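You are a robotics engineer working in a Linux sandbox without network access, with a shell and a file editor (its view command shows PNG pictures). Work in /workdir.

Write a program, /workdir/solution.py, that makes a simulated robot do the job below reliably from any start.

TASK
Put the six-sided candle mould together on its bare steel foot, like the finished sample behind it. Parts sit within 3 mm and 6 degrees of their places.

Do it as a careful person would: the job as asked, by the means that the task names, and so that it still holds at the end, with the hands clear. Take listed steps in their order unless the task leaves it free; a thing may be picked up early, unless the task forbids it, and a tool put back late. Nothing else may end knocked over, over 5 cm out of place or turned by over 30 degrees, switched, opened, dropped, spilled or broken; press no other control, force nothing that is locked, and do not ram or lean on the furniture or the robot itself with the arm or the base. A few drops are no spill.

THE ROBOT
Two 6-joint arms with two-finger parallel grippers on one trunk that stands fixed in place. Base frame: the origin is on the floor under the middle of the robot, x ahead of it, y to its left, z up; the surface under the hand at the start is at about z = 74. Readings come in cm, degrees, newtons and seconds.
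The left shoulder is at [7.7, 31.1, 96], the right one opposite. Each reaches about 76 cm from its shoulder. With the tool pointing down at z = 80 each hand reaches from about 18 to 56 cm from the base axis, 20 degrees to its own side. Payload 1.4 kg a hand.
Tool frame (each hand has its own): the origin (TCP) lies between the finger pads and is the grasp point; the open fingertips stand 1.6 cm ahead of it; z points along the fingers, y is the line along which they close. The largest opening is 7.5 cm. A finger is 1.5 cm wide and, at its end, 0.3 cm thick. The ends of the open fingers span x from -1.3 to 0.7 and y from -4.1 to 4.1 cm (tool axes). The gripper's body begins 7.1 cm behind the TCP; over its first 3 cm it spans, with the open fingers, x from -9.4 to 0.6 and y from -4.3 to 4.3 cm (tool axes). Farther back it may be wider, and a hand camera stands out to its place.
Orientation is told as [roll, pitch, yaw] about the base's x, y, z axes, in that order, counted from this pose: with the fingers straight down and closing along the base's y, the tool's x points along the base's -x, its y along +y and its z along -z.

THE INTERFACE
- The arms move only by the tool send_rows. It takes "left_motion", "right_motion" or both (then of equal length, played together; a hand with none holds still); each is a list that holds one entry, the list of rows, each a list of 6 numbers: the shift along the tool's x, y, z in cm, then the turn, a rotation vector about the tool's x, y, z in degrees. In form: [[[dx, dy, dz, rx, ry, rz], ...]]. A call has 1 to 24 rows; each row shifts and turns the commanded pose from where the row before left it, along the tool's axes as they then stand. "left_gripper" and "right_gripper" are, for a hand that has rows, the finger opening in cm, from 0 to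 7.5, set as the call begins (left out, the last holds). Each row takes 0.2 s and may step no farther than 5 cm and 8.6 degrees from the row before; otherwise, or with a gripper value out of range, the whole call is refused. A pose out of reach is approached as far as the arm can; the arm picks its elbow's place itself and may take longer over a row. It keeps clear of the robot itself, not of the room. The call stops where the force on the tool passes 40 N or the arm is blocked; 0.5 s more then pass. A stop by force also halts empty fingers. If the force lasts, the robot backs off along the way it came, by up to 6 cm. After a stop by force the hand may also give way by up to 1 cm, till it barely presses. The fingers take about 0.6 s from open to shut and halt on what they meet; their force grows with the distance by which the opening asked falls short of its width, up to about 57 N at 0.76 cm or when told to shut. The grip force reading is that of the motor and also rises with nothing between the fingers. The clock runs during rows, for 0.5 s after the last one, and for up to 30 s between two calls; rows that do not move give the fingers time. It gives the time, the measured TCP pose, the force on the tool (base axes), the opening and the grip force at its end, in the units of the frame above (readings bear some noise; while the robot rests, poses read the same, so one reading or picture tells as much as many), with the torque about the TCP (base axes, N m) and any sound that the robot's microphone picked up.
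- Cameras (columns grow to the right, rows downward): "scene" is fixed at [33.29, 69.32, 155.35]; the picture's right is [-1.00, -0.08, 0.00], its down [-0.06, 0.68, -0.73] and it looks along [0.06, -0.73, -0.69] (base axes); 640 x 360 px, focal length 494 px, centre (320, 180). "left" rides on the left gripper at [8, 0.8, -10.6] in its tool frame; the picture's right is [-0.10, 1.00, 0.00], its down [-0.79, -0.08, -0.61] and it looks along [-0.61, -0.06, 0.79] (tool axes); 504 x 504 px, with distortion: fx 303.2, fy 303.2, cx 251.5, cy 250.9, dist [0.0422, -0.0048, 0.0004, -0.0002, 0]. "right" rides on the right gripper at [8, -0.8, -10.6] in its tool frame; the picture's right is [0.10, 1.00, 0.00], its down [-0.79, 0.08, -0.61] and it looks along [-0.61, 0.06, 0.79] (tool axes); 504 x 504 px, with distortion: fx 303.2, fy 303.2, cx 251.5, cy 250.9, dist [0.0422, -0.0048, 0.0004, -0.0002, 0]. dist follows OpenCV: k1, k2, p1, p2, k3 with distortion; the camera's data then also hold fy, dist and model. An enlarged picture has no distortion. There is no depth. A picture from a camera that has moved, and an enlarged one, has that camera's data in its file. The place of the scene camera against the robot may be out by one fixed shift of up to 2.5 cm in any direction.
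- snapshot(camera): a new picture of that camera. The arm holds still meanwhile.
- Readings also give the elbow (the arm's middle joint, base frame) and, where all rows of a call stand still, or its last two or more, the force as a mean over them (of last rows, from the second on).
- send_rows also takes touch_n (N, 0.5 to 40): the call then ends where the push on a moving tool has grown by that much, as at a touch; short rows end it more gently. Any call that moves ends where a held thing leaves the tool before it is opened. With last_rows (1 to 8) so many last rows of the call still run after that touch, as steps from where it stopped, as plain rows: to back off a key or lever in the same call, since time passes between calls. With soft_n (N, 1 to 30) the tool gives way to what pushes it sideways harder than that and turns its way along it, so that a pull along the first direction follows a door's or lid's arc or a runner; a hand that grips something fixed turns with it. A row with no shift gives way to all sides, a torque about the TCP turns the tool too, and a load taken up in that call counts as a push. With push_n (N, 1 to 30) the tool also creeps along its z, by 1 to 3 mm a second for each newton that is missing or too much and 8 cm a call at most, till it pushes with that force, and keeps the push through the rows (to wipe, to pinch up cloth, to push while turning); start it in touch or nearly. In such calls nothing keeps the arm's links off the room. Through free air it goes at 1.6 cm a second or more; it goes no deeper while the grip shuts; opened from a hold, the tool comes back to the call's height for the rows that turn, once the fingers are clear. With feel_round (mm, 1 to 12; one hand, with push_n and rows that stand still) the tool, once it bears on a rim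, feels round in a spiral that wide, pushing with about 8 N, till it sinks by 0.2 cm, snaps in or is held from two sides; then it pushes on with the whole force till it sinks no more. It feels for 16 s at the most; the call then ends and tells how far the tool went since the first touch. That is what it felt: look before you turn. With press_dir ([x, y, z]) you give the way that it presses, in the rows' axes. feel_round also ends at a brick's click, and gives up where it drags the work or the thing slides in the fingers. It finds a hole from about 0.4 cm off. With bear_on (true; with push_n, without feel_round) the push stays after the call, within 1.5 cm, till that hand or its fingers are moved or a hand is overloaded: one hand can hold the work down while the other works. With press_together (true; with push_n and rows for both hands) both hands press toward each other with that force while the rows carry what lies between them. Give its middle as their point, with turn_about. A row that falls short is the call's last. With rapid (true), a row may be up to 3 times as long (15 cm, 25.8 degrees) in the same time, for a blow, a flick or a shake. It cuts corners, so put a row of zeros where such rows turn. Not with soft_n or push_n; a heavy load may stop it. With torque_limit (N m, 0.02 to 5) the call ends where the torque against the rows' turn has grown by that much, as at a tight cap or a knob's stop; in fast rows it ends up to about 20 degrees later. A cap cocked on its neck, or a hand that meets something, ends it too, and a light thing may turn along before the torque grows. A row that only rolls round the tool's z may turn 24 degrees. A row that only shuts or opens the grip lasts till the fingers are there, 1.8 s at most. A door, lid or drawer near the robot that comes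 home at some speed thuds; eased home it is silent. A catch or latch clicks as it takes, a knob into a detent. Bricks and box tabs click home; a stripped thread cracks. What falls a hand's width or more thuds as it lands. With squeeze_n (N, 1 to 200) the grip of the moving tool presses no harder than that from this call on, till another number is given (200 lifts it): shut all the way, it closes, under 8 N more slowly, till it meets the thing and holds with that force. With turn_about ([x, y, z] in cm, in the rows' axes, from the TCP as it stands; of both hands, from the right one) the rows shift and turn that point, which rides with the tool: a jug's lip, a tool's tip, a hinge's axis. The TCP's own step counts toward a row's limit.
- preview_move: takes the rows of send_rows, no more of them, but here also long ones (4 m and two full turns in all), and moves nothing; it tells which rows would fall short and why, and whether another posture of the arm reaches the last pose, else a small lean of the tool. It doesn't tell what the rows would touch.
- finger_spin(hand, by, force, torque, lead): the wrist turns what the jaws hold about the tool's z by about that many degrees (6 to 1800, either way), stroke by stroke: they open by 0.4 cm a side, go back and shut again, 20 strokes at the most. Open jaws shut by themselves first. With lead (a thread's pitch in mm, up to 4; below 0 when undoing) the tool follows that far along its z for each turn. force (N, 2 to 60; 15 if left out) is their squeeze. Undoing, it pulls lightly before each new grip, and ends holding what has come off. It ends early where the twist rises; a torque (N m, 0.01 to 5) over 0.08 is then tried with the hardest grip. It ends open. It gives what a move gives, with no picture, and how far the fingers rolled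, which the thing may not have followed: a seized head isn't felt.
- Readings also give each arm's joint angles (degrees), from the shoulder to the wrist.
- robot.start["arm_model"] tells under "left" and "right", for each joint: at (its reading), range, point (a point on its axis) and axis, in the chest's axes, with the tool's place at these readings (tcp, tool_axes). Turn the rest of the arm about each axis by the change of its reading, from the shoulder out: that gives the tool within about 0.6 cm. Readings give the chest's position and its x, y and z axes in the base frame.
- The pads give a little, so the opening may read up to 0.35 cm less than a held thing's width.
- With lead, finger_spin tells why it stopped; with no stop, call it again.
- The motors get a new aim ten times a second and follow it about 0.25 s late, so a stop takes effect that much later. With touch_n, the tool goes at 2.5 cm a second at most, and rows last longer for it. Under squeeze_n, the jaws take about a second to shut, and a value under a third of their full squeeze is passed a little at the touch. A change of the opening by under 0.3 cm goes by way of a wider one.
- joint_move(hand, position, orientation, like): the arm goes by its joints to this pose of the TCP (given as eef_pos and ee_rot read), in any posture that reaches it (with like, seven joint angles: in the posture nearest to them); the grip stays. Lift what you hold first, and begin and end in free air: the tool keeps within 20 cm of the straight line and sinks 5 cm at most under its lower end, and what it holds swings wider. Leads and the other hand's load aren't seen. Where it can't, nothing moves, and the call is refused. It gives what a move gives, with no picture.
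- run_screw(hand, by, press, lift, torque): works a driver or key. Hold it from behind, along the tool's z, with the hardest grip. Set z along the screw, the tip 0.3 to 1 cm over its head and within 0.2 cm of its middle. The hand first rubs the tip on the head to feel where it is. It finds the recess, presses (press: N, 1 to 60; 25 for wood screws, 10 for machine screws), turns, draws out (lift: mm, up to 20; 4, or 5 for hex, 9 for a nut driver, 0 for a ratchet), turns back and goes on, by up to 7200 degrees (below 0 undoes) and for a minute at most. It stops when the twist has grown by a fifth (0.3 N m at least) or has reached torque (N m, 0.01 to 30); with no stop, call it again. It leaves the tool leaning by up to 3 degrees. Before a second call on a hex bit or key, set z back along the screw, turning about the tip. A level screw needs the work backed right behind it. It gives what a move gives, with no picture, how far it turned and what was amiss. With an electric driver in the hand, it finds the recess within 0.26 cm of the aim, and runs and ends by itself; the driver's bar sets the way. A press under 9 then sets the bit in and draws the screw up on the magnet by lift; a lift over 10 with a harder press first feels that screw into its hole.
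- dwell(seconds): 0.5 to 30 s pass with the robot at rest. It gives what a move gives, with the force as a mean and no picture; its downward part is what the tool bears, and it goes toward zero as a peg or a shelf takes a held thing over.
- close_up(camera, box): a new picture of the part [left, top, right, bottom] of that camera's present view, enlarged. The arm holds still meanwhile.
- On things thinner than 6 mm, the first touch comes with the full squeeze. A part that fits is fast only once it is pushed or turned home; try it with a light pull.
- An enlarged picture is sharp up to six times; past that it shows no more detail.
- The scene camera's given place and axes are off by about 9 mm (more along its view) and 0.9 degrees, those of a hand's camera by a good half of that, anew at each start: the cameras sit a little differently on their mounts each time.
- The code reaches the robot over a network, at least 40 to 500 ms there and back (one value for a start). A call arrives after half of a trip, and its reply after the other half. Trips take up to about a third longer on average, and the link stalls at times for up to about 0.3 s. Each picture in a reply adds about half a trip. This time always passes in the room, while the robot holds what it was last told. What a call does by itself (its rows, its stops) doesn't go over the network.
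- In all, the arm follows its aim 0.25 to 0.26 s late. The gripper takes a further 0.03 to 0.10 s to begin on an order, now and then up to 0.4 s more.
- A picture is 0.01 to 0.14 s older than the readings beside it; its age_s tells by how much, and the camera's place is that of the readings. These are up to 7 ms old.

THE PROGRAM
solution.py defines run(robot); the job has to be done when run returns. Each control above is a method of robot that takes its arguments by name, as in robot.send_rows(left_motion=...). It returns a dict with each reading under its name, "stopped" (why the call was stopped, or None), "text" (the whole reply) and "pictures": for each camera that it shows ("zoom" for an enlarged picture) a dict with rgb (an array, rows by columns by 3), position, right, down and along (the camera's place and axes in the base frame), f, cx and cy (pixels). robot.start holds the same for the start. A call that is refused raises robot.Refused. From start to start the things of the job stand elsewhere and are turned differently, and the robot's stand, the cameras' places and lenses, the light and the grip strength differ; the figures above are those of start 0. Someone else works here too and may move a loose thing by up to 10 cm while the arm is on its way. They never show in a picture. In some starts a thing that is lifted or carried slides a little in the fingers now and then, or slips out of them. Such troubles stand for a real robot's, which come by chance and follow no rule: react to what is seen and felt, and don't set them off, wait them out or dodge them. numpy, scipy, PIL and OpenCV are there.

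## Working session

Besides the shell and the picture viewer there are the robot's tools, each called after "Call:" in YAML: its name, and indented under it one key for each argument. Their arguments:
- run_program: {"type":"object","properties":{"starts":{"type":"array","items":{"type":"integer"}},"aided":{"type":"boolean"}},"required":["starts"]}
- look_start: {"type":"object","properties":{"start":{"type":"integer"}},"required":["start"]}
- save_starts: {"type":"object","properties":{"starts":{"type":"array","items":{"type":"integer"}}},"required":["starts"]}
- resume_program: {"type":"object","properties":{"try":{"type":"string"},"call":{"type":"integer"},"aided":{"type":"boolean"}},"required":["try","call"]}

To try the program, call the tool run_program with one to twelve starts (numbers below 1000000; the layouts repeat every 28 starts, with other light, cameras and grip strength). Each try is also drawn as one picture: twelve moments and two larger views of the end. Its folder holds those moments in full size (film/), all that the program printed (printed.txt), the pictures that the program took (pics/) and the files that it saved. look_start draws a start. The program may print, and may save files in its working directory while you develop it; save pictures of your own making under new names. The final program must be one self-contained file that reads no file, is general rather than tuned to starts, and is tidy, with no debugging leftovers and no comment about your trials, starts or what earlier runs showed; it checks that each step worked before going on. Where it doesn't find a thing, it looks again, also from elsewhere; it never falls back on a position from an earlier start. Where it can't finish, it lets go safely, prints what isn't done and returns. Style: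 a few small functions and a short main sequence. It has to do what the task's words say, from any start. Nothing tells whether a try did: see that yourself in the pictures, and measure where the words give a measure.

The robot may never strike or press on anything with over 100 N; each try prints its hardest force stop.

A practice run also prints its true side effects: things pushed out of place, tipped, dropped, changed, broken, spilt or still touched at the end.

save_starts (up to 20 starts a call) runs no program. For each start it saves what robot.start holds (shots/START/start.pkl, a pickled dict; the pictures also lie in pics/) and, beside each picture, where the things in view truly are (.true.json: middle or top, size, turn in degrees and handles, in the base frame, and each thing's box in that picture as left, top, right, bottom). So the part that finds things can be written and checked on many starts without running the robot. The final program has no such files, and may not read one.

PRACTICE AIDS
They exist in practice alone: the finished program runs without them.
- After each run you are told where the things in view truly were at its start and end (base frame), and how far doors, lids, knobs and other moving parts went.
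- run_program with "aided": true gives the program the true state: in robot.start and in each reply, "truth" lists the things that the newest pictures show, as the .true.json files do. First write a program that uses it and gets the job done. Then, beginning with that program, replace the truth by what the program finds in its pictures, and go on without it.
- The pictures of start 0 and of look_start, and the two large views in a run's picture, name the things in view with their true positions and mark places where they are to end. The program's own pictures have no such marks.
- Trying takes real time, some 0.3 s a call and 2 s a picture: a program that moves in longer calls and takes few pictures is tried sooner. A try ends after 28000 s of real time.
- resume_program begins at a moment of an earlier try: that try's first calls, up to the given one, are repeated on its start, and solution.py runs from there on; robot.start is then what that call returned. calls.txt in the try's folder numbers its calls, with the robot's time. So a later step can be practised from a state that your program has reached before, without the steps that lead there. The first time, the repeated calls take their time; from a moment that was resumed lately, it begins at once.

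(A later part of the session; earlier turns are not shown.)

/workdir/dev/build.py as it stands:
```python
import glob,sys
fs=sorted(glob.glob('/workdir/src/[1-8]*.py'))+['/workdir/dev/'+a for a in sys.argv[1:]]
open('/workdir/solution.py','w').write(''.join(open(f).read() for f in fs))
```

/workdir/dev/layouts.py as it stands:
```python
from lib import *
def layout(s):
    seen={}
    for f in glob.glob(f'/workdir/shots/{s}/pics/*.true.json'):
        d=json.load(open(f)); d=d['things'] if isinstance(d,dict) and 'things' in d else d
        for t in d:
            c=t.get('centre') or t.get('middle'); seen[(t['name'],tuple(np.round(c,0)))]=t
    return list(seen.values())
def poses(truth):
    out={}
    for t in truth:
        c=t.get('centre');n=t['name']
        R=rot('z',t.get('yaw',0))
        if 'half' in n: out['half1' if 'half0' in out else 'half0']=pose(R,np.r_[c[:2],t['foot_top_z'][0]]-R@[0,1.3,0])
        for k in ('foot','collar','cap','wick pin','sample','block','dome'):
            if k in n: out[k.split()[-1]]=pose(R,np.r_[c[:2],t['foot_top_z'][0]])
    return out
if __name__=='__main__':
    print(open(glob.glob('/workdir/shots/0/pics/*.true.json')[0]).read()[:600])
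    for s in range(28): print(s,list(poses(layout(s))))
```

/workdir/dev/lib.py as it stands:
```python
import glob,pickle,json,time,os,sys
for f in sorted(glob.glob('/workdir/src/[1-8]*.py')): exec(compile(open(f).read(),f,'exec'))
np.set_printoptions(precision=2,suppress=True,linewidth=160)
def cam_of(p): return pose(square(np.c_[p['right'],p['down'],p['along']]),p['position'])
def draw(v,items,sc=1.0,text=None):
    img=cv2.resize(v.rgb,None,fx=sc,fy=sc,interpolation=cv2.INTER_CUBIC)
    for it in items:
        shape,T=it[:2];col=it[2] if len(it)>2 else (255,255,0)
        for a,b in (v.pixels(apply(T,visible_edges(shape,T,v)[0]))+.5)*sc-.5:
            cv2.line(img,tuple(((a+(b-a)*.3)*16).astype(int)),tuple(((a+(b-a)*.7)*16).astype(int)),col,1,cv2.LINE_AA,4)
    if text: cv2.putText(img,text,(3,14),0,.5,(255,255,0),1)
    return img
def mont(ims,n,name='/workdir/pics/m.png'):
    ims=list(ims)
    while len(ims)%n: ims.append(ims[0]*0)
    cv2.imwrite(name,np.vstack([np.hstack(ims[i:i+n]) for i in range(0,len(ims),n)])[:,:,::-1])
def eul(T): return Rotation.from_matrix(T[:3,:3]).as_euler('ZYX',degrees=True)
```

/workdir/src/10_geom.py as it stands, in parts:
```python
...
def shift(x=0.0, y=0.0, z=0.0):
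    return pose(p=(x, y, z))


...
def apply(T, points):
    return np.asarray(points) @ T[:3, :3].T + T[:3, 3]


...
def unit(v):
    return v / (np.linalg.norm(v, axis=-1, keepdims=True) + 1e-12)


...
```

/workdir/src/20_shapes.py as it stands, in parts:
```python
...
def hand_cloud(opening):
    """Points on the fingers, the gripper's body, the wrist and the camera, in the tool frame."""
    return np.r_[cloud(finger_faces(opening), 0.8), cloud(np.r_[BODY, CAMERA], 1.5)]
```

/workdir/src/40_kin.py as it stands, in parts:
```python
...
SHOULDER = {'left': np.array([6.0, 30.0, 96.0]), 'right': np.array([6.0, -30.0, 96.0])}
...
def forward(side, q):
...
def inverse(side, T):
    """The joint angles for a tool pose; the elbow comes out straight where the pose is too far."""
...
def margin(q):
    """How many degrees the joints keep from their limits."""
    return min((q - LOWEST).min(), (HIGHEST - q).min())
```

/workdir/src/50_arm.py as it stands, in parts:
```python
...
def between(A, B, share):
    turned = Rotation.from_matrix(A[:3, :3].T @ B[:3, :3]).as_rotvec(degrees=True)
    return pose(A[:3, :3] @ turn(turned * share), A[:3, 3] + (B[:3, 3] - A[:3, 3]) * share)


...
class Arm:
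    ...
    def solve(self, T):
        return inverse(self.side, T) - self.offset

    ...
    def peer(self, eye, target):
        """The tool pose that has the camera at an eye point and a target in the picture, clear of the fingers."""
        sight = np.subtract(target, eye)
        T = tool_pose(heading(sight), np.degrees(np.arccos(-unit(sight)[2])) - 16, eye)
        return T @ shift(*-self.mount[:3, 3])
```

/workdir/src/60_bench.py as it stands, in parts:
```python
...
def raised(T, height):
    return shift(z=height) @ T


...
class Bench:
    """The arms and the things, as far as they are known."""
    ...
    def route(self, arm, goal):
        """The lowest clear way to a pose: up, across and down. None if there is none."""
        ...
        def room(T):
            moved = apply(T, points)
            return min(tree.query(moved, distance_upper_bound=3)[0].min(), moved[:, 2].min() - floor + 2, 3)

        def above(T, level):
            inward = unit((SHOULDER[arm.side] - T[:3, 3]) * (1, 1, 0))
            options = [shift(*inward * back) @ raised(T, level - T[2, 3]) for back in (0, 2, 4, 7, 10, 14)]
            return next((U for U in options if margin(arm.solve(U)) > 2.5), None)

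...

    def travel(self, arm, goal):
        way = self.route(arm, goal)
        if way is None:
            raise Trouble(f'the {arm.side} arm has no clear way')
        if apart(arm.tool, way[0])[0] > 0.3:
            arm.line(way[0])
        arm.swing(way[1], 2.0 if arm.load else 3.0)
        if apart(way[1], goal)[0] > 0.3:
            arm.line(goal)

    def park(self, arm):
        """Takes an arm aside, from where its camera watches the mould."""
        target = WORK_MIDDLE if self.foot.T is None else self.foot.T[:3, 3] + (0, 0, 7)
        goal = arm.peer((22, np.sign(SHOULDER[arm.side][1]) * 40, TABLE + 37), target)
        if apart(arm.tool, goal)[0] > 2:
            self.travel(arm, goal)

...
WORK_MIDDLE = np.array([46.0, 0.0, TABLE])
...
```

```bash
cd /workdir/dev && cat > t_park.py <<'E'
from layouts import *
class R: pass
r=R();r.start=pickle.load(open('/workdir/shots/24/start.pkl','rb'))
b=Bench(r)
for arm in b.arms:
  sg=np.sign(SHOULDER[arm.side][1])
  for eye in ((22,40,37),(22,40,32),(24,36,32),(20,34,32),(26,38,30)):
    print(arm.side,eye)
    for t in ((46,0,74),(40,-6,81),(55,9,81),(40,9,81),(55,-6,81)):
        g=arm.peer((eye[0],sg*eye[1],74+eye[2]),np.array(t));print('  ',g[:3,3],arm.solve(g),margin(arm.solve(g)).round())
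E
python t_park.py | head -31
```

```text
left (22, 40, 37)
   [ 27.83  28.86 106.96] [ 12.34 -17.71 100.29  84.55  33.46  67.49] 3.0
   [ 26.04  27.67 108.56] [ 16.8  -17.32  97.88  95.22  42.56  83.79] -7.0
   [ 30.87  30.67 108.05] [ 16.53 -17.91 100.2   74.44  34.1   52.51] 14.0
   [ 27.62  28.87 106.63] [ 11.38 -17.66 100.64  84.75  32.04  67.71] 3.0
   [ 29.03  28.95 109.32] [ 19.18 -18.42  98.64  83.36  43.69  66.91] 5.0
left (22, 40, 32)
   [ 27.96  28.65 102.84] [ 14.78 -21.07 113.3   74.81  37.7   69.37] 13.0
   [ 26.1   27.53 104.56] [ 20.   -19.82 110.62  87.73  47.14  87.99] 0.0
   [ 31.01  30.53 104.09] [ 19.1  -22.31 114.1   63.22  38.84  53.38] 25.0
   [ 27.79  28.58 102.74] [ 14.46 -21.04 113.35  75.31  37.4   70.11] 13.0
   [ 29.08  28.88 105.26] [ 21.95 -22.04 112.2   73.99  48.26  69.16] 14.0
left (24, 36, 32)
   [ 29.97  24.84 102.23] [  0.93 -19.66 113.74  65.11  31.09  53.66] 23.0
   [ 27.96  23.55 104.05] [  4.88 -21.37 112.57  73.46  42.75  67.99] 15.0
   [ 33.29  26.94 103.55] [  5.98 -20.95 114.75  54.04  29.75  38.28] 34.0
   [ 29.77  24.84 101.94] [  0.15 -19.31 113.77  65.67  29.99  54.12] 22.0
   [ 31.21  25.   104.85] [  7.73 -23.23 114.56  60.25  41.    50.48] 28.0
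left (20, 34, 32)
   [ 27.11  23.5  102.32] [ -4.32 -28.83 119.52  62.49  26.83  41.76] 26.0
   [ 25.18  22.01 104.02] [ -1.12 -31.85 118.98  68.11  38.6   53.52] 20.0
   [ 30.16  25.85 103.81] [  2.3  -30.92 120.69  53.06  25.14  29.26] 35.0
   [ 27.29  23.72 102.06] [ -4.68 -28.18 119.47  62.19  25.32  40.6 ] 26.0
   [ 28.11  23.63 104.94] [  3.14 -33.62 120.63  57.84  36.34  40.08] 30.0
left (26, 38, 30)
   [ 31.3   26.36 100.73] [  6.75 -15.46 114.5   64.74  36.03  63.68] 23.0
   [ 29.28  25.28 102.65] [ 11.42 -15.45 112.33  76.37  47.15  80.82] 12.0
   [ 34.7   28.27 102.01] [ 10.83 -16.92 115.84  52.    35.6   46.31] 36.0
   [ 30.88  26.21 100.6 ] [  6.32 -15.41 114.49  66.1   35.91  65.72] 22.0
   [ 32.64  26.6  103.31] [ 13.22 -18.07 114.93  60.5   46.34  60.04] 27.0
right (22, 40, 37)
```

```bash
cd /workdir && sed -i 's/(22, np.sign(SHOULDER\[arm.side\]\[1\]) \* 40, TABLE + 37)/(20, np.sign(SHOULDER[arm.side][1]) * 36, TABLE + 32)/' src/60_bench.py && python dev/build.py debug.py
```

```text
(no output)
```

Call:
run_program:
  starts: [24]
  aided: true

```text
start 24: the program ran to its end; ended at 0 s after 0 calls; force stops 0; side effects: none; picture: runs/014_start24/film.png
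truly, at the start (base frame, cm): brass wick pin middle [49.6, -16.4, 80.7], turned -73.0 degrees; clear mould half middle [38.1, 18.1, 78.2], turned 137.0 degrees; clear mould half middle [47.0, 12.5, 78.2], turned 92.0 degrees; red collar middle [27.1, 5.9, 74.7], turned -124.0 degrees; black centring cap middle [29.6, -12.1, 74.8], turned 157.0 degrees; mould foot middle [40.0, -1.0, 75.4], turned -90.0 degrees; pin block middle [49.8, -16.4, 75.3], turned -73.0 degrees; finished sample middle [57.5, 1.0, 81.9], turned -90.0 degrees; glass dome middle [42.0, -45.0, 83.1], turned -90.0 degrees
truly, at the end (base frame, cm): brass wick pin middle [49.6, -16.4, 80.7], turned -73.0 degrees; clear mould half middle [38.1, 18.1, 78.2], turned 137.0 degrees; clear mould half middle [47.0, 12.5, 78.2], turned 92.0 degrees; red collar middle [27.1, 5.9, 74.7], turned -124.0 degrees; black centring cap middle [29.6, -12.1, 74.8], turned 157.0 degrees; mould foot middle [40.0, -1.0, 75.4], turned -90.0 degrees; pin block middle [49.8, -16.4, 75.3], turned -73.0 degrees; finished sample middle [57.5, 1.0, 81.9], turned -90.0 degrees; glass dome middle [42.0, -45.0, 83.1], turned -90.0 degrees
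Traceback (most recent call last):
  File "solution.py", line 1150, in run
    try: _run(Spy(robot))
         ~~~~^^^^^^^^^^^^
  File "solution.py", line 1072, in run
    bench.calibrate()
    ~~~~~~~~~~~~~~~^^
  File "solution.py", line 719, in calibrate
    self.park(arm)
    ~~~~~~~~~^^^^^
  File "solution.py", line 676, in park
    self.travel(arm, goal)
    ~~~~~~~~~~~^^^^^^^^^^^
  File "solution.py", line 1116, in g
    try: r=f(*a,**k)
           ~^^^^^^^^
  File "solution.py", line 664, in travel
    raise Trouble(f'the {arm.side} arm has no clear way')
<run_path>.Trouble: the left arm has no clear way

calls 0 fits 0 real 0 cpu 1
```

```bash
cd /workdir/dev && cat > t_park.py <<'E'
from layouts import *
class R: pass
r=R();r.start=pickle.load(open('/workdir/shots/24/start.pkl','rb'))
b=Bench(r);arm=b.arms[0]
g=arm.peer((20,36,106),WORK_MIDDLE)
print(arm.tool,arm.joints,arm.solve(g))
for q in np.linspace(arm.joints,arm.solve(g),5):
    P=apply(forward('left',q),hand_cloud(8));print(P.min(0),P.max(0))
print(b.route(arm,g))
E
python t_park.py
```

```text
[[-1.    0.    0.   34.42]
 [ 0.    1.   -0.01 19.18]
 [-0.   -0.01 -1.   96.03]
 [ 0.    0.    0.    1.  ]] [-17.97  16.03  90.72  73.07   0.57 -17.97] [  2.7  -28.43 118.63  66.5   31.21  50.28]
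[24.22 12.84 94.29] [ 44.02  25.65 120.09]
[20.92 14.23 96.29] [ 42.64  30.89 124.02]
[18.   15.65 97.84] [ 40.67  35.62 126.77]
[15.95 16.98 99.25] [ 37.98  39.01 127.96]
[ 13.29  18.12 100.75] [ 34.5   41.09 127.34]
None
```

```bash
cd /workdir/dev && cat >> t_park.py <<'E'
for back in (0,4,10,14):
  for dz in (0,3,6): print(back,dz,arm.solve(shift(-back,0,dz)@arm.tool))
print(g[:3,3])
E
python t_park.py | tail -13
```

```text
0 0 [-17.97  16.03  90.72  73.07   0.57 -17.97]
0 3 [-17.97  16.08  83.83  79.9    0.57 -17.97]
0 6 [-17.97  17.    75.76  87.05   0.57 -17.97]
4 0 [-20.27   7.75 100.79  71.26   0.56 -20.27]
4 3 [-20.27   7.59  94.14  78.05   0.56 -20.27]
4 6 [-20.27   8.23  86.56  85.     0.56 -20.27]
10 0 [-25.01  -4.29 113.2   70.83   0.54 -25.01]
10 3 [-25.01  -4.49 106.57  77.67   0.54 -25.01]
10 6 [-25.01  -3.91  99.19  84.47   0.54 -25.01]
14 0 [-29.5  -12.2  119.93  71.98   0.52 -29.5 ]
14 3 [-29.5  -12.26 113.16  78.81   0.52 -29.5 ]
14 6 [-29.5  -11.56 105.75  85.52   0.52 -29.5 ]
[ 26.86  25.26 102.55]
```

```bash
cd /workdir && python - <<'E'
s=open('src/60_bench.py').read()
a=s.index('        def above(T, level):');b=s.index('    def travel(')
s=s[:a]+'''        def exits(T):
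            inward, least = unit((SHOULDER[arm.side] - T[:3, 3]) * (1, 1, 0)), min(room(T) - 0.3, 1.5)
            found = [(0, T)]
            for lift in (2, 4, 6, 8, 11, 14, 18, 22):
                options = [shift(*inward * back) @ raised(T, lift) for back in (0, 2, 4, 7, 10, 14)]
                found += [(lift, U) for U in options if margin(arm.solve(U)) > 2.5 and
                          all(room(between(T, U, share)) > least for share in np.linspace(0.1, 1, 10))][:1]
            return [(lift, U) for lift, U in found if room(U) > 2]

        if margin(arm.solve(goal)) > 1.5:
            ways = itertools.product(exits(arm.tool), exits(goal))
            for (_, first), (_, last) in sorted(ways, key=lambda way: way[0][0] + way[1][0]):
                across = np.linspace(inverse(arm.side, first), inverse(arm.side, last), 30)
                if all(room(forward(arm.side, q)) > 2 for q in across):
                    return first, last
        return None

'''+s[b:]
s=s.replace('''                found += [(lift, U) for U in options if margin(arm.solve(U)) > 2.5 and
                          all(room(between(T, U, share)) > least for share in np.linspace(0.1, 1, 10))][:1]
''','''                clear = (U for U in options if margin(arm.solve(U)) > 2.5
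                         and all(room(between(T, U, share)) > least for share in np.linspace(0.1, 1, 10)))
                found += [(lift, U) for U in itertools.islice(clear, 1)]
''')
open('src/60_bench.py','w').write(s)
E
cd dev; cat > t_park.py <<'E'
from layouts import *
class R: pass
for s in range(28):
    r=R();r.start=pickle.load(open(f'/workdir/shots/{s}/start.pkl','rb'))
    b=Bench(r);t=time.time()
    print(s,[b.route(arm,arm.peer((20,36*sg,106),WORK_MIDDLE)) is not None for arm,sg in zip(b.arms,(1,-1))],round(time.time()-t,1),end=';')
E
python t_park.py; cd ..; python dev/build.py debug.py
```

```text
0 [True, True] 0.1;1 [True, True] 0.1;2 [True, True] 0.1;3 [True, True] 0.1;4 [True, True] 0.1;5 [True, True] 0.1;6 [True, True] 0.1;7 [True, True] 0.1;8 [True, True] 0.1;9 [True, True] 0.0;10 [True, True] 0.0;11 [True, True] 0.1;12 [True, True] 0.1;13 [True, True] 0.1;14 [True, True] 0.1;15 [True, True] 0.1;16 [True, True] 0.1;17 [True, True] 0.0;18 [True, True] 0.0;19 [True, True] 0.1;20 [True, True] 0.1;21 [True, True] 0.1;22 [True, True] 0.1;23 [True, True] 0.1;24 [True, True] 0.0;25 [True, True] 0.0;26 [True, True] 0.1;27 [True, True] 0.1;
```

Call:
run_program:
  starts: [24]
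  aided: true

```text
start 24: the program ran to its end; ended at 468 s after 244 calls; force stops 0; side effects: none; picture: runs/015_start24/film.png
truly, at the start (base frame, cm): brass wick pin middle [49.6, -16.4, 80.7], turned -73.0 degrees; clear mould half middle [38.1, 18.1, 78.2], turned 137.0 degrees; clear mould half middle [47.0, 12.5, 78.2], turned 92.0 degrees; red collar middle [27.1, 5.9, 74.7], turned -124.0 degrees; black centring cap middle [29.6, -12.1, 74.8], turned 157.0 degrees; mould foot middle [40.0, -1.0, 75.4], turned -90.0 degrees; pin block middle [49.8, -16.4, 75.3], turned -73.0 degrees; finished sample middle [57.5, 1.0, 81.9], turned -90.0 degrees; glass dome middle [42.0, -45.0, 83.1], turned -90.0 degrees
truly, at the end (base frame, cm): brass wick pin middle [40.0, -1.0, 80.6], turned -50.0 degrees; clear mould half middle [41.3, -1.0, 80.0], turned -90.0 degrees; clear mould half middle [38.7, -1.0, 80.0], turned 90.0 degrees; red collar middle [40.0, -0.9, 80.5], turned -150.0 degrees; black centring cap middle [40.0, -1.0, 84.2], turned 150.0 degrees; glass dome middle [42.0, -45.0, 83.1], turned -90.0 degrees; pin block middle [49.9, -16.5, 75.3], turned -73.0 degrees; green stem holder middle [29.0, -51.0, 75.6], turned -90.0 degrees; mould foot middle [40.0, -1.0, 75.4], turned -90.0 degrees; short amber wall middle [24.9, 58.0, 77.0], turned -90.0 degrees; long amber wall middle [29.1, 58.0, 77.0], turned -90.0 degrees; short amber wall middle [20.7, 58.0, 77.0], turned -90.0 degrees; long amber wall middle [33.3, 58.0, 77.0], turned -90.0 degrees; wall rest middle [27.0, 58.0, 74.9], turned -90.0 degrees
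the collar is no longer where it was
calls 244 fits 184 real 520 cpu 52
```

```bash
cd /workdir; cut -c1-170 runs/015_start24/trace.txt | grep -v '> line\|> settle\|> fingers\|> observe\|> confirm\|< confirm' | head -190
```

```text
   0    0.0 > travel  left [ 26.86  25.26 102.55]
   1    4.4 > travel  right [ 26.86 -25.17 102.58]
   2    9.7 > visit  left  46.00 0.00
   2    9.7  > travel  left [ 33.16   8.72 104.23]
   4   13.4 TRUTH ('pin', [49.6, -16.4, 80.7], -73.0, 2) ('half', [38.1, 18.1, 78.2], 137.0, 0) ('half', [47.0, 12.5, 78.2], 92.0, 0) ('collar', [27.1, 5.9, 74.7], -124.0
   4   13.4 fit#1 fingers m=0.97 d=[-0.17  0.01  0.04  0.28  0.01 -0.1 ] at=[-0.17  0.01  0.04] tilt=0.3 vis=[1.0, 1.0] 0.2s
   5   13.4 > seek  left foot   24.00 
   6   13.4   fit#2 foot m=0.76 d=[ 0.59 -1.31 -2.26  0.13 -0.72  6.44] at=[40.11 -1.24 73.84] tilt=0.7 vis=[0.98] 0.1s
   6   13.4   fit#3 foot m=0.76 d=[ 0.09 -0.03 -0.16  0.19 -0.73  6.44] at=[40.11 -1.24 73.84] tilt=0.8 vis=[0.98] 0.1s
   6   13.4   fit#4 foot m=0.77 d=[-0.42  1.24  1.93  0.17 -0.74  6.43] at=[40.11 -1.24 73.84] tilt=0.8 vis=[0.98] 0.1s
   6   13.4   fit#5 foot m=0.46 d=[-0.15 -1.48 -2.35 -0.49 -0.71  0.28] at=[40.15 -1.29 73.74] tilt=0.9 vis=[0.98] 0.1s
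   6   13.4   fit#6 foot m=0.46 d=[ 0.04 -0.16 -0.32 -0.69 -0.69  0.29] at=[40.17 -1.32 73.68] tilt=1.0 vis=[0.98] 0.1s
   6   13.4   fit#7 foot m=0.46 d=[ 0.23  1.17  1.73 -0.84 -0.7  -1.32] at=[40.19 -1.34 73.63] tilt=1.1 vis=[0.98] 0.1s
   6   13.4 < seek True
   6   13.4 > adjust  
   6   13.4 < adjust [39.63 -1.5  74.  ] -93.2 [-0.   -0.14 -0.12  0.41  0.54 -0.54] [-0. -0. -0.  0. -0. -0.]
   6   13.4 > visit  left  34.00 30.00
   6   13.4  > travel  left [31.25 -0.25 95.  ]
   8   18.3 > seek  left foot   8.00 
   9   18.3   fit#8 foot m=0.78 d=[ 1.1  -1.08 -1.88  0.3   0.17 -3.24] at=[39.91 -1.54 74.12] tilt=0.3 vis=[0.98] 0.1s
   9   18.3   fit#9 foot m=0.78 d=[ 0.01 -0.06  0.12  0.3   0.16 -3.24] at=[39.91 -1.54 74.12] tilt=0.3 vis=[0.98] 0.1s
   9   18.3   fit#10 foot m=0.78 d=[-1.09  0.97  2.12  0.3   0.16 -3.24] at=[39.91 -1.54 74.12] tilt=0.3 vis=[0.98] 0.1s
   9   18.3   fit#11 foot m=0.47 d=[ 1.52 -0.39 -1.92  0.09  0.19  0.16] at=[39.94 -1.55 74.08] tilt=0.2 vis=[0.98] 0.1s
   9   18.3   fit#12 foot m=0.47 d=[ 0.06 -0.05  0.07  0.07  0.13 -0.28] at=[39.94 -1.55 74.07] tilt=0.1 vis=[0.98] 0.1s
   9   18.3   fit#13 foot m=0.42 d=[-1.2   0.25  1.85 -0.13  0.1  -2.48] at=[40.14 -1.59 73.85] tilt=0.2 vis=[0.97] 0.1s
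   9   18.3 < seek True
   9   18.3 > adjust  
   9   18.3 < adjust [40.01 -1.59 74.  ] -92.7 [ 0.    0.   -0.07  0.06  0.36 -1.05] [ 0. -0. -0.  0. -0. -0.]
   9   18.3 > visit  left  34.00 -25.00
   9   18.3  > travel  left [36.2   5.97 95.  ]
  11   24.3 > seek  left foot   8.00 
  12   24.3   fit#14 foot m=0.77 d=[-0.2  -1.33 -1.88 -0.69  0.15 -2.51] at=[40.17 -1.74 74.12] tilt=0.7 vis=[0.98] 0.1s
  12   24.3   fit#15 foot m=0.77 d=[-0.02  0.15  0.12 -0.7   0.15 -2.51] at=[40.17 -1.74 74.12] tilt=0.7 vis=[0.98] 0.1s
  12   24.3   fit#16 foot m=0.77 d=[ 0.16  1.64  2.12 -0.7   0.15 -2.51] at=[40.17 -1.74 74.12] tilt=0.7 vis=[0.98] 0.1s
  12   24.3   fit#17 foot m=0.48 d=[ 0.5  -1.28 -1.92 -0.85 -0.27  1.78] at=[40.18 -1.77 74.08] tilt=0.9 vis=[0.98] 0.1s
  12   24.3   fit#18 foot m=0.49 d=[-0.08  0.1   0.08 -0.92 -0.2   3.02] at=[40.18 -1.77 74.08] tilt=0.9 vis=[0.98] 0.1s
  12   24.3   fit#19 foot m=0.43 d=[-0.59  1.27  1.82 -1.09 -0.5  -2.41] at=[40.27 -1.98 73.82] tilt=1.2 vis=[0.97] 0.1s
  12   24.3 < seek True
  12   24.3 > adjust  
  12   24.3 < adjust [40.16 -1.35 74.  ] -91.4 [ 0.    0.02 -0.07  0.23 -0.1  -2.19] [-0. -0.  0.  0.  0.  0.]
  12   24.3 > visit  right  46.00 0.00
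  12   24.3  > travel  left [ 25.64  24.11 103.82]
  13   29.3  > travel  right [ 27.84 -10.67 104.23]
  15   33.0 fit#20 fingers m=0.96 d=[ 0.5  -0.36 -0.79 -0.08  0.08  0.07] at=[ 0.5  -0.35 -0.8 ] tilt=0.1 vis=[1.0, 1.0] 0.2s
  16   33.0 > seek  right foot   8.00 
  17   33.0   fit#21 foot m=0.78 d=[ 1.21  0.39 -1.68  0.32 -0.7   0.26] at=[40.39 -0.14 74.31] tilt=0.8 vis=[0.97] 0.1s
  17   33.0   fit#22 foot m=0.77 d=[-0.27  0.09  0.3   0.32 -0.72  0.3 ] at=[40.39 -0.13 74.3 ] tilt=0.8 vis=[0.97] 0.1s
  17   33.0   fit#23 foot m=0.78 d=[-1.76 -0.21  2.29  0.3  -0.71  0.26] at=[40.39 -0.14 74.3 ] tilt=0.8 vis=[0.97] 0.1s
  17   33.0   fit#24 foot m=0.48 d=[ 0.88  0.97 -1.74  0.76 -0.51 -0.13] at=[40.42 -0.11 74.25] tilt=0.9 vis=[0.97] 0.1s
  17   33.0   fit#25 foot m=0.48 d=[-0.24 -0.02  0.23  0.82 -0.51 -1.19] at=[40.43 -0.1  74.23] tilt=1.0 vis=[0.97] 0.1s
  17   33.0   fit#26 foot m=0.43 d=[-1.15 -0.82  1.86  0.93 -0.67  1.35] at=[40.67  0.12 73.88] tilt=1.1 vis=[0.97] 0.1s
  17   33.0 < seek True
  17   33.0 > adjust  
  17   33.0 < adjust [40.25 -1.16 74.  ] -91.0 [ 0.17 -0.03 -0.02  0.27 -0.2  -2.43] [-0.21 -0.01  0.08  0.72  0.52  0.92]
  17   33.0 > visit  right  34.00 30.00
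  17   33.0  > travel  right [36.7  -9.74 95.  ]
  19   37.8 > seek  right foot   8.00 
  20   37.8   fit#27 foot m=0.75 d=[ 1.33  0.97 -2.04  0.09  0.06 -1.04] at=[40.14 -1.06 73.97] tilt=0.1 vis=[0.98] 0.1s
  20   37.8   fit#28 foot m=0.75 d=[ 0.18  0.02 -0.04  0.12  0.06 -1.03] at=[40.14 -1.05 73.96] tilt=0.1 vis=[0.98] 0.1s
  20   37.8   fit#29 foot m=0.76 d=[-0.98 -0.94  1.97  0.06  0.05 -1.04] at=[40.14 -1.06 73.97] tilt=0.1 vis=[0.98] 0.1s
  20   37.8   fit#30 foot m=0.45 d=[ 0.45  1.55 -2.12  0.33 -0.06 -1.35] at=[40.17 -1.   73.89] tilt=0.3 vis=[0.98] 0.1s
  20   37.8   fit#31 foot m=0.45 d=[-0.07  0.17 -0.15  0.45 -0.02 -0.54] at=[40.18 -0.98 73.85] tilt=0.5 vis=[0.98] 0.1s
  20   37.8   fit#32 foot m=0.44 d=[-0.59 -1.23  1.85  0.47 -0.06 -1.53] at=[40.18 -0.98 73.85] tilt=0.5 vis=[0.98] 0.1s
  20   37.8 < seek True
  20   37.8 > adjust  
  20   37.8 < adjust [40.24 -1.14 74.  ] -90.9 [ 0.17 -0.05 -0.    0.28 -0.21 -2.48] [-0.28 -0.01  0.06  0.72  0.5   0.76]
  20   37.8 > visit  right  34.00 -25.00
  20   37.8  > travel  right [31.18 -3.15 95.  ]
  22   44.0 > seek  right foot   8.00 
  23   44.0   fit#33 foot m=0.75 d=[ 1.4  -0.41 -1.86 -0.04 -0.32 -0.83] at=[40.22 -0.97 74.13] tilt=0.3 vis=[0.98] 0.1s
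  23   44.0   fit#34 foot m=0.75 d=[-0.07 -0.06  0.13 -0.04 -0.32 -0.83] at=[40.22 -0.97 74.13] tilt=0.3 vis=[0.98] 0.1s
  23   44.0   fit#35 foot m=0.75 d=[-1.53  0.29  2.12 -0.04 -0.33 -0.83] at=[40.22 -0.97 74.13] tilt=0.3 vis=[0.98] 0.1s
  23   44.0   fit#36 foot m=0.43 d=[ 1.45  0.35 -1.93  0.1  -0.5   1.13] at=[40.26 -0.96 74.07] tilt=0.5 vis=[0.98] 0.1s
  23   44.0   fit#37 foot m=0.43 d=[-0.   -0.07  0.08  0.05 -0.46 -0.92] at=[40.25 -0.96 74.08] tilt=0.5 vis=[0.98] 0.1s
  23   44.0   fit#38 foot m=0.43 d=[-1.44 -0.5   2.07  0.09 -0.51 -0.79] at=[40.26 -0.96 74.07] tilt=0.5 vis=[0.98] 0.1s
  23   44.0 < seek True
  23   44.0 > adjust  
  23   44.0 < adjust [40.23 -1.11 74.  ] -90.7 [ 0.16 -0.07  0.02  0.3  -0.26 -2.71] [-0.43  0.06  0.04  0.75  0.36  0.45]
  23   44.0 > survey 
  23   44.0  > visit  right  44.00 0.00
  23   44.0   > travel  right [ 26.3  -20.71 103.2 ]
  25   48.2  > seek  right sample   12.00 
  26   48.2    fit#39 sample m=0.73 d=[ 0.15 -0.27  0.3  -0.57 -0.55 -0.8 ] at=[57.63  0.16 74.3 ] tilt=0.8 vis=[0.47] 0.2s
  26   48.2  < seek True
  26   48.2  > seek  right collar   36.00 
  27   48.2    fit#40 collar m=0.92 d=[-0.03  0.18 -0.05 -0.3   0.37 -4.5 ] at=[27.44  5.57 73.95] tilt=0.5 vis=[0.93] 0.1s
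  27   48.2    fit#41 collar m=0.91 d=[ 0.11  0.15 -0.05 -0.02  0.27 10.42] at=[27.45  5.58 73.95] tilt=0.3 vis=[0.93] 0.1s
  27   48.2  < seek True
  27   48.2  > seek  right pin block   36.00 
  28   48.2    fit#42 block m=0.94 d=[ 0.05  0.03  0.01 -0.2  -0.02  0.63] at=[ 49.78 -17.08  74.01] tilt=0.2 vis=[0.97] 0.1s
  28   48.2  < seek True
  29   48.2  fit#43 pin m=0.95 d=[-0.05  0.06 -0.13 -0.47 -0.78  0.  ] at=[ 49.81 -17.07  74.38] tilt=1.0 vis=[0.83] 0.0s
  29   48.2  > seek  right cap   36.00 
  30   48.2    fit#44 cap m=0.75 d=[-0.   -0.08  0.01 -0.05  0.44  6.54] at=[ 29.76 -12.44  74.01] tilt=0.4 vis=[0.7] 0.1s
  30   48.2    fit#45 cap m=0.67 d=[-0.07 -0.04  0.01  0.35  0.21  6.6 ] at=[ 29.76 -12.44  74.01] tilt=0.4 vis=[0.71] 0.1s
  30   48.2    fit#46 cap m=0.21 d=[ 0.2  -0.13 -0.09 -0.61 -0.61 -1.53] at=[ 29.96 -12.25  73.91] tilt=0.9 vis=[0.72] 0.1s
  30   48.2  < seek True
  30   48.2  > seek  right first half   36.00 
  31   48.2    fit#47 half m=0.79 d=[ 0.01 -0.18 -0.11  0.16 -0.11  0.81] at=[39.58 18.53 73.89] tilt=0.2 vis=[1.0] 0.1s
  31   48.2    fit#48 half m=0.47 d=[ 0.18 -0.07 -0.12  0.17 -0.01  0.87] at=[39.59 18.57 73.88] tilt=0.2 vis=[1.0] 0.1s
  31   48.2    fit#49 half m=0.57 d=[-0.19 -0.14 -0.14  0.02 -0.14  0.61] at=[39.61 18.57 73.86] tilt=0.1 vis=[1.0] 0.1s
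  31   48.2  < seek True
  31   48.2  > seek  right second half   36.00 
  32   48.2    fit#50 half m=0.03 d=[-0.36  0.23 -0.17 -0.04 -0.    0.1 ] at=[ 71.21 -15.79  73.83] tilt=0.0 vis=[0.53] 0.1s
  32   48.2    fit#51 half m=0.02 d=[ 0.05  0.41 -0.2  -0.03 -0.02  0.09] at=[ 74.17 -15.26  73.8 ] tilt=0.0 vis=[0.44] 0.1s
  32   48.2    fit#52 half m=0.01 d=[ 0.18  0.16  0.13  0.   -0.01 -0.33] at=[ 74.34 -14.82  74.13] tilt=0.0 vis=[0.64] 0.1s
  33   48.2    fit#53 half m=0.05 d=[-0.31  0.34 -0.31  0.05 -0.06 -0.8 ] at=[ 68.59 -16.31  73.69] tilt=0.1 vis=[0.55] 0.1s
  33   48.2    fit#54 half m=0.03 d=[-0.02  0.52 -0.07  0.02 -0.01  0.23] at=[ 69.   -16.39  73.93] tilt=0.0 vis=[0.43] 0.1s
  33   48.2    fit#55 half m=0.03 d=[ 0.34  0.08 -0.15 -0.05 -0.09  0.77] at=[ 67.95 -16.23  73.85] tilt=0.1 vis=[0.61] 0.1s
  33   48.2  < seek False
  33   48.2  > visit  left  44.00 0.00
  33   48.2   > travel  right [ 25.71 -25.32 103.74]
  34   65.2   > travel  left [ 24.78  17.71 102.6 ]
  36   69.3  > seek  left second half   36.00 
  37   69.3    fit#56 half m=0.82 d=[-0.08 -0.2  -0.1   0.14 -0.29  1.4 ] at=[48.42 12.36 73.9 ] tilt=0.3 vis=[0.93] 0.1s
  37   69.3    fit#57 half m=0.61 d=[ 0.12 -0.15 -0.11  0.36 -0.05  1.44] at=[48.43 12.36 73.89] tilt=0.4 vis=[0.82] 0.1s
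  37   69.3    fit#58 half m=0.53 d=[-0.38 -0.08 -0.26 -0.13 -0.51  1.31] at=[48.54 12.3  73.74] tilt=0.5 vis=[1.0] 0.1s
  37   69.3  < seek True
  37   69.3 > next_move 
  37   69.3 < next_move first half left cost 2.6 final True q=[-18.  22. 113.  44.  15.  89.] pitch 15
  37   69.3 > pick  left first half 
  38   75.9  < fingers 2.43
  38   75.9  > travel  left [38.52 19.57 90.52]
  41   82.2  fit#59 half m=0.86 d=[ 0.56  0.03  0.05 -0.   -0.23  0.03] at=[39.14 18.92 73.94] tilt=0.4 vis=[1.0] 0.1s
  41   82.2  > travel  left [37.22 19.86 86.87]
  43   85.6  < line miss [-0.14  0.07 -0.16] 0.3
  44   90.1  < settle miss [ 0.02  0.02 -0.12] 0.2
  45   90.1  fit#60 half m=0.81 d=[-0.05  0.09 -0.01 -0.05 -0.07 -0.16] at=[39.12 18.82 73.94] tilt=0.4 vis=[0.96] 0.1s
  46   94.8  < settle miss [-0.01  0.06 -0.04] 0.3
  47   94.8  fit#61 half m=0.82 d=[ 0.01  0.03 -0.03  0.01 -0.03 -0.09] at=[39.09 18.81 73.91] tilt=0.5 vis=[0.96] 0.1s
  48   99.5  < settle miss [-0.07  0.04 -0.05] 0.1
  49   99.5  fit#62 half m=0.83 d=[-0.03  0.04  0.01  0.01  0.01 -0.04] at=[39.09 18.76 73.92] tilt=0.4 vis=[0.95] 0.1s
  50  104.2  < settle miss [-0.08  0.06 -0.09] 0.3
  51  104.2  fit#63 half m=0.81 d=[ 0.    0.   -0.    0.01  0.    0.01] at=[39.09 18.76 73.92] tilt=0.4 vis=[0.95] 0.1s
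  52  107.4  < line miss [ 0.01 -0.01 -0.11] 0.5
  53  107.4  fit#64 half m=0.79 d=[-0.04  0.04  0.01 -0.01  0.   -0.11] at=[39.08 18.7  73.92] tilt=0.4 vis=[0.91] 0.1s
  54  110.3  < fingers 0.21
  55  112.9  < line miss [0.14 0.04 0.1 ] 0.2
  55  112.9 < pick opening 0.21
  55  112.9 > insert  left [0.  0.  1.8]
  55  112.9  > travel  left [43.33 -3.36 88.05]
  56  114.6   < line miss [-0.01  0.06  0.16] 0.1
  60  129.8   TRUTH ('half', [44.2, -1.2, 83.6], -90.0, 1)
  60  129.8   fit#65 mould m=0.84 d=[-0.12 -0.16  0.17 -0.12  0.13 -0.13] at=[40.07 -0.99 74.17] tilt=0.2 vis=[0.82] 0.1s
  61  129.8   fit#66 mould m=0.84 d=[ 0.5  -0.06 -0.49 -0.28 -0.54  0.06] at=[39.99 -1.5  73.68] tilt=0.6 vis=[0.95] 0.1s
  61  129.8   fit#67 half m=0.67 d=[ 0.09  0.07 -0.   -0.31 -0.63 -0.37] at=[42.97 -1.37 79.55] tilt=1.2 vis=[0.85, 0.84] 0.2s
  61  129.8  < observe [ 0.33  2.9   5.39 -0.18 -1.26 -0.28]
  62  132.5  < line miss [ 0.04 -0.11 -0.31] 0.3
  62  132.5  > align  left [0.   0.12 3.4 ]
  63  134.1   < line miss [-0.01 -0.02 -0.3 ] 0.5
  64  138.6   < settle miss [ 0.04 -0.09 -0.13] 0.4
  65  138.6    TRUTH ('half', [41.3, -1.1, 81.4], -90.0, 0)
  65  138.6    fit#68 mould m=0.79 d=[-0.01  0.13  0.03  0.11  0.02 -0.  ] at=[40.2  -0.98 74.2 ] tilt=0.1 vis=[0.78] 0.1s
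  66  138.6    fit#69 mould m=0.82 d=[ 0.5  -0.2  -0.52 -0.42 -0.58  0.1 ] at=[39.99 -1.49 73.68] tilt=0.6 vis=[0.89] 0.1s
  66  138.6    fit#70 half m=0.67 d=[ 0.   -0.   -0.01  0.1   0.   -0.13] at=[40.19 -1.12 77.39] tilt=0.4 vis=[0.85, 0.82] 0.1s
  66  138.6   < observe [ 0.14 -0.    3.19 -0.31 -0.   -0.37]
  67  143.8   < settle miss [ 0.01  0.05 -0.01] 0.2
  68  143.8    TRUTH ('half', [41.4, -0.9, 81.6], -90.0, 0)
  68  143.8    fit#71 mould m=0.78 d=[ 0.02 -0.02 -0.01  0.05  0.03 -0.01] at=[40.18 -1.   74.19] tilt=0.2 vis=[0.8] 0.1s
  69  143.8    fit#72 mould m=0.82 d=[ 0.48 -0.18 -0.51 -0.46 -0.59  0.11] at=[39.99 -1.49 73.67] tilt=0.6 vis=[0.91] 0.1s
  69  143.8    fit#73 half m=0.68 d=[-0.   -0.    0.01  0.06  0.03  0.1 ] at=[40.32 -0.95 77.54] tilt=0.4 vis=[0.85, 0.82] 0.1s
  69  143.8   < observe [-0.06  0.14  3.35 -0.12  0.21  0.12]
  69  143.8  > sink  left [0.  0.  1.8] 1.60 0.00
  70  148.2   < line miss [-0.03 -0.02  0.22] 0.1
  71  148.2    TRUTH ('half', [41.4, -1.0, 80.1], -90.0, 0)
  71  148.2    fit#74 mould m=0.82 d=[ 0.11 -0.06  0.01  0.03  0.02 -0.1 ] at=[40.12 -1.1  74.19] tilt=0.2 vis=[0.74] 0.1s
  72  148.2    fit#75 mould m=0.82 d=[ 0.36 -0.11 -0.52 -0.49 -0.66  0.19] at=[39.99 -1.48 73.67] tilt=0.6 vis=[0.83] 0.1s
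  72  148.2    fit#76 half m=0.65 d=[-0.   -0.    0.   -0.07  0.04 -0.  ] at=[40.16 -1.11 76.03] tilt=0.1 vis=[0.84, 0.77] 0.1s
  72  148.2   < observe [-0.    0.04  1.84 -0.11 -0.12  0.11]
  72  148.2  < sink True
  73  151.1 < fingers 1.81
  74  154.0 < line miss [-0.01  0.14 -0.29] 0.4
  74  154.0 > check  left first half
  75  154.0  TRUTH ('half', [41.4, -1.0, 80.0], -90.0, 0)
  75  154.0  fit#77 mould m=0.75 d=[-0.11  0.04  0.1  -0.71 -0.32 -0.01] at=[40.1  -1.02 74.29] tilt=0.7 vis=[0.77] 0.1s
  76  154.0  fit#78 mould m=0.76 d=[ 0.52 -0.17 -0.52  0.02 -0.4   0.01] at=[39.92 -1.58 73.77] tilt=0.8 vis=[0.75] 0.1s
  76  154.0  fit#79 half m=0.69 d=[-0.02  0.03  0.01  0.27  0.09  0.1 ] at=[40.17 -1.   76.09] tilt=0.4 vis=[0.97, 0.95] 0.1s
  76  154.0 < check True
  76  154.0 > survey 
  76  154.0 > next_move 
  76  154.0 < next_move second half left cost 0.0 final True q=[-25.  42.  81.  42.   1.   6.] pitch 15
  76  154.0 > pick  left second half 
  77  157.1  < fingers 2.41
  77  157.1  > travel  left [45.2  12.53 90.54]
  79  162.3  fit#80 half m=0.74 d=[ 0.2  -0.15  0.17  0.    0.05  0.22] at=[48.56 12.57 74.07] tilt=0.3 vis=[1.0] 0.1s
  79  162.3  > travel  left [47.17 10.85 87.  ]
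  81  165.8  < line miss [-0.06  0.21  0.08] 0.3
  82  170.2  < settle miss [-0.07  0.07  0.14] 0.1
  83  170.2  fit#81 half m=0.75 d=[-0.1   0.   -0.03 -0.01 -0.05 -0.11] at=[48.57 12.47 74.05] tilt=0.3 vis=[1.0] 0.1s
  84  174.9  < settle miss [ 0.02 -0.01  0.06] 0.3
```

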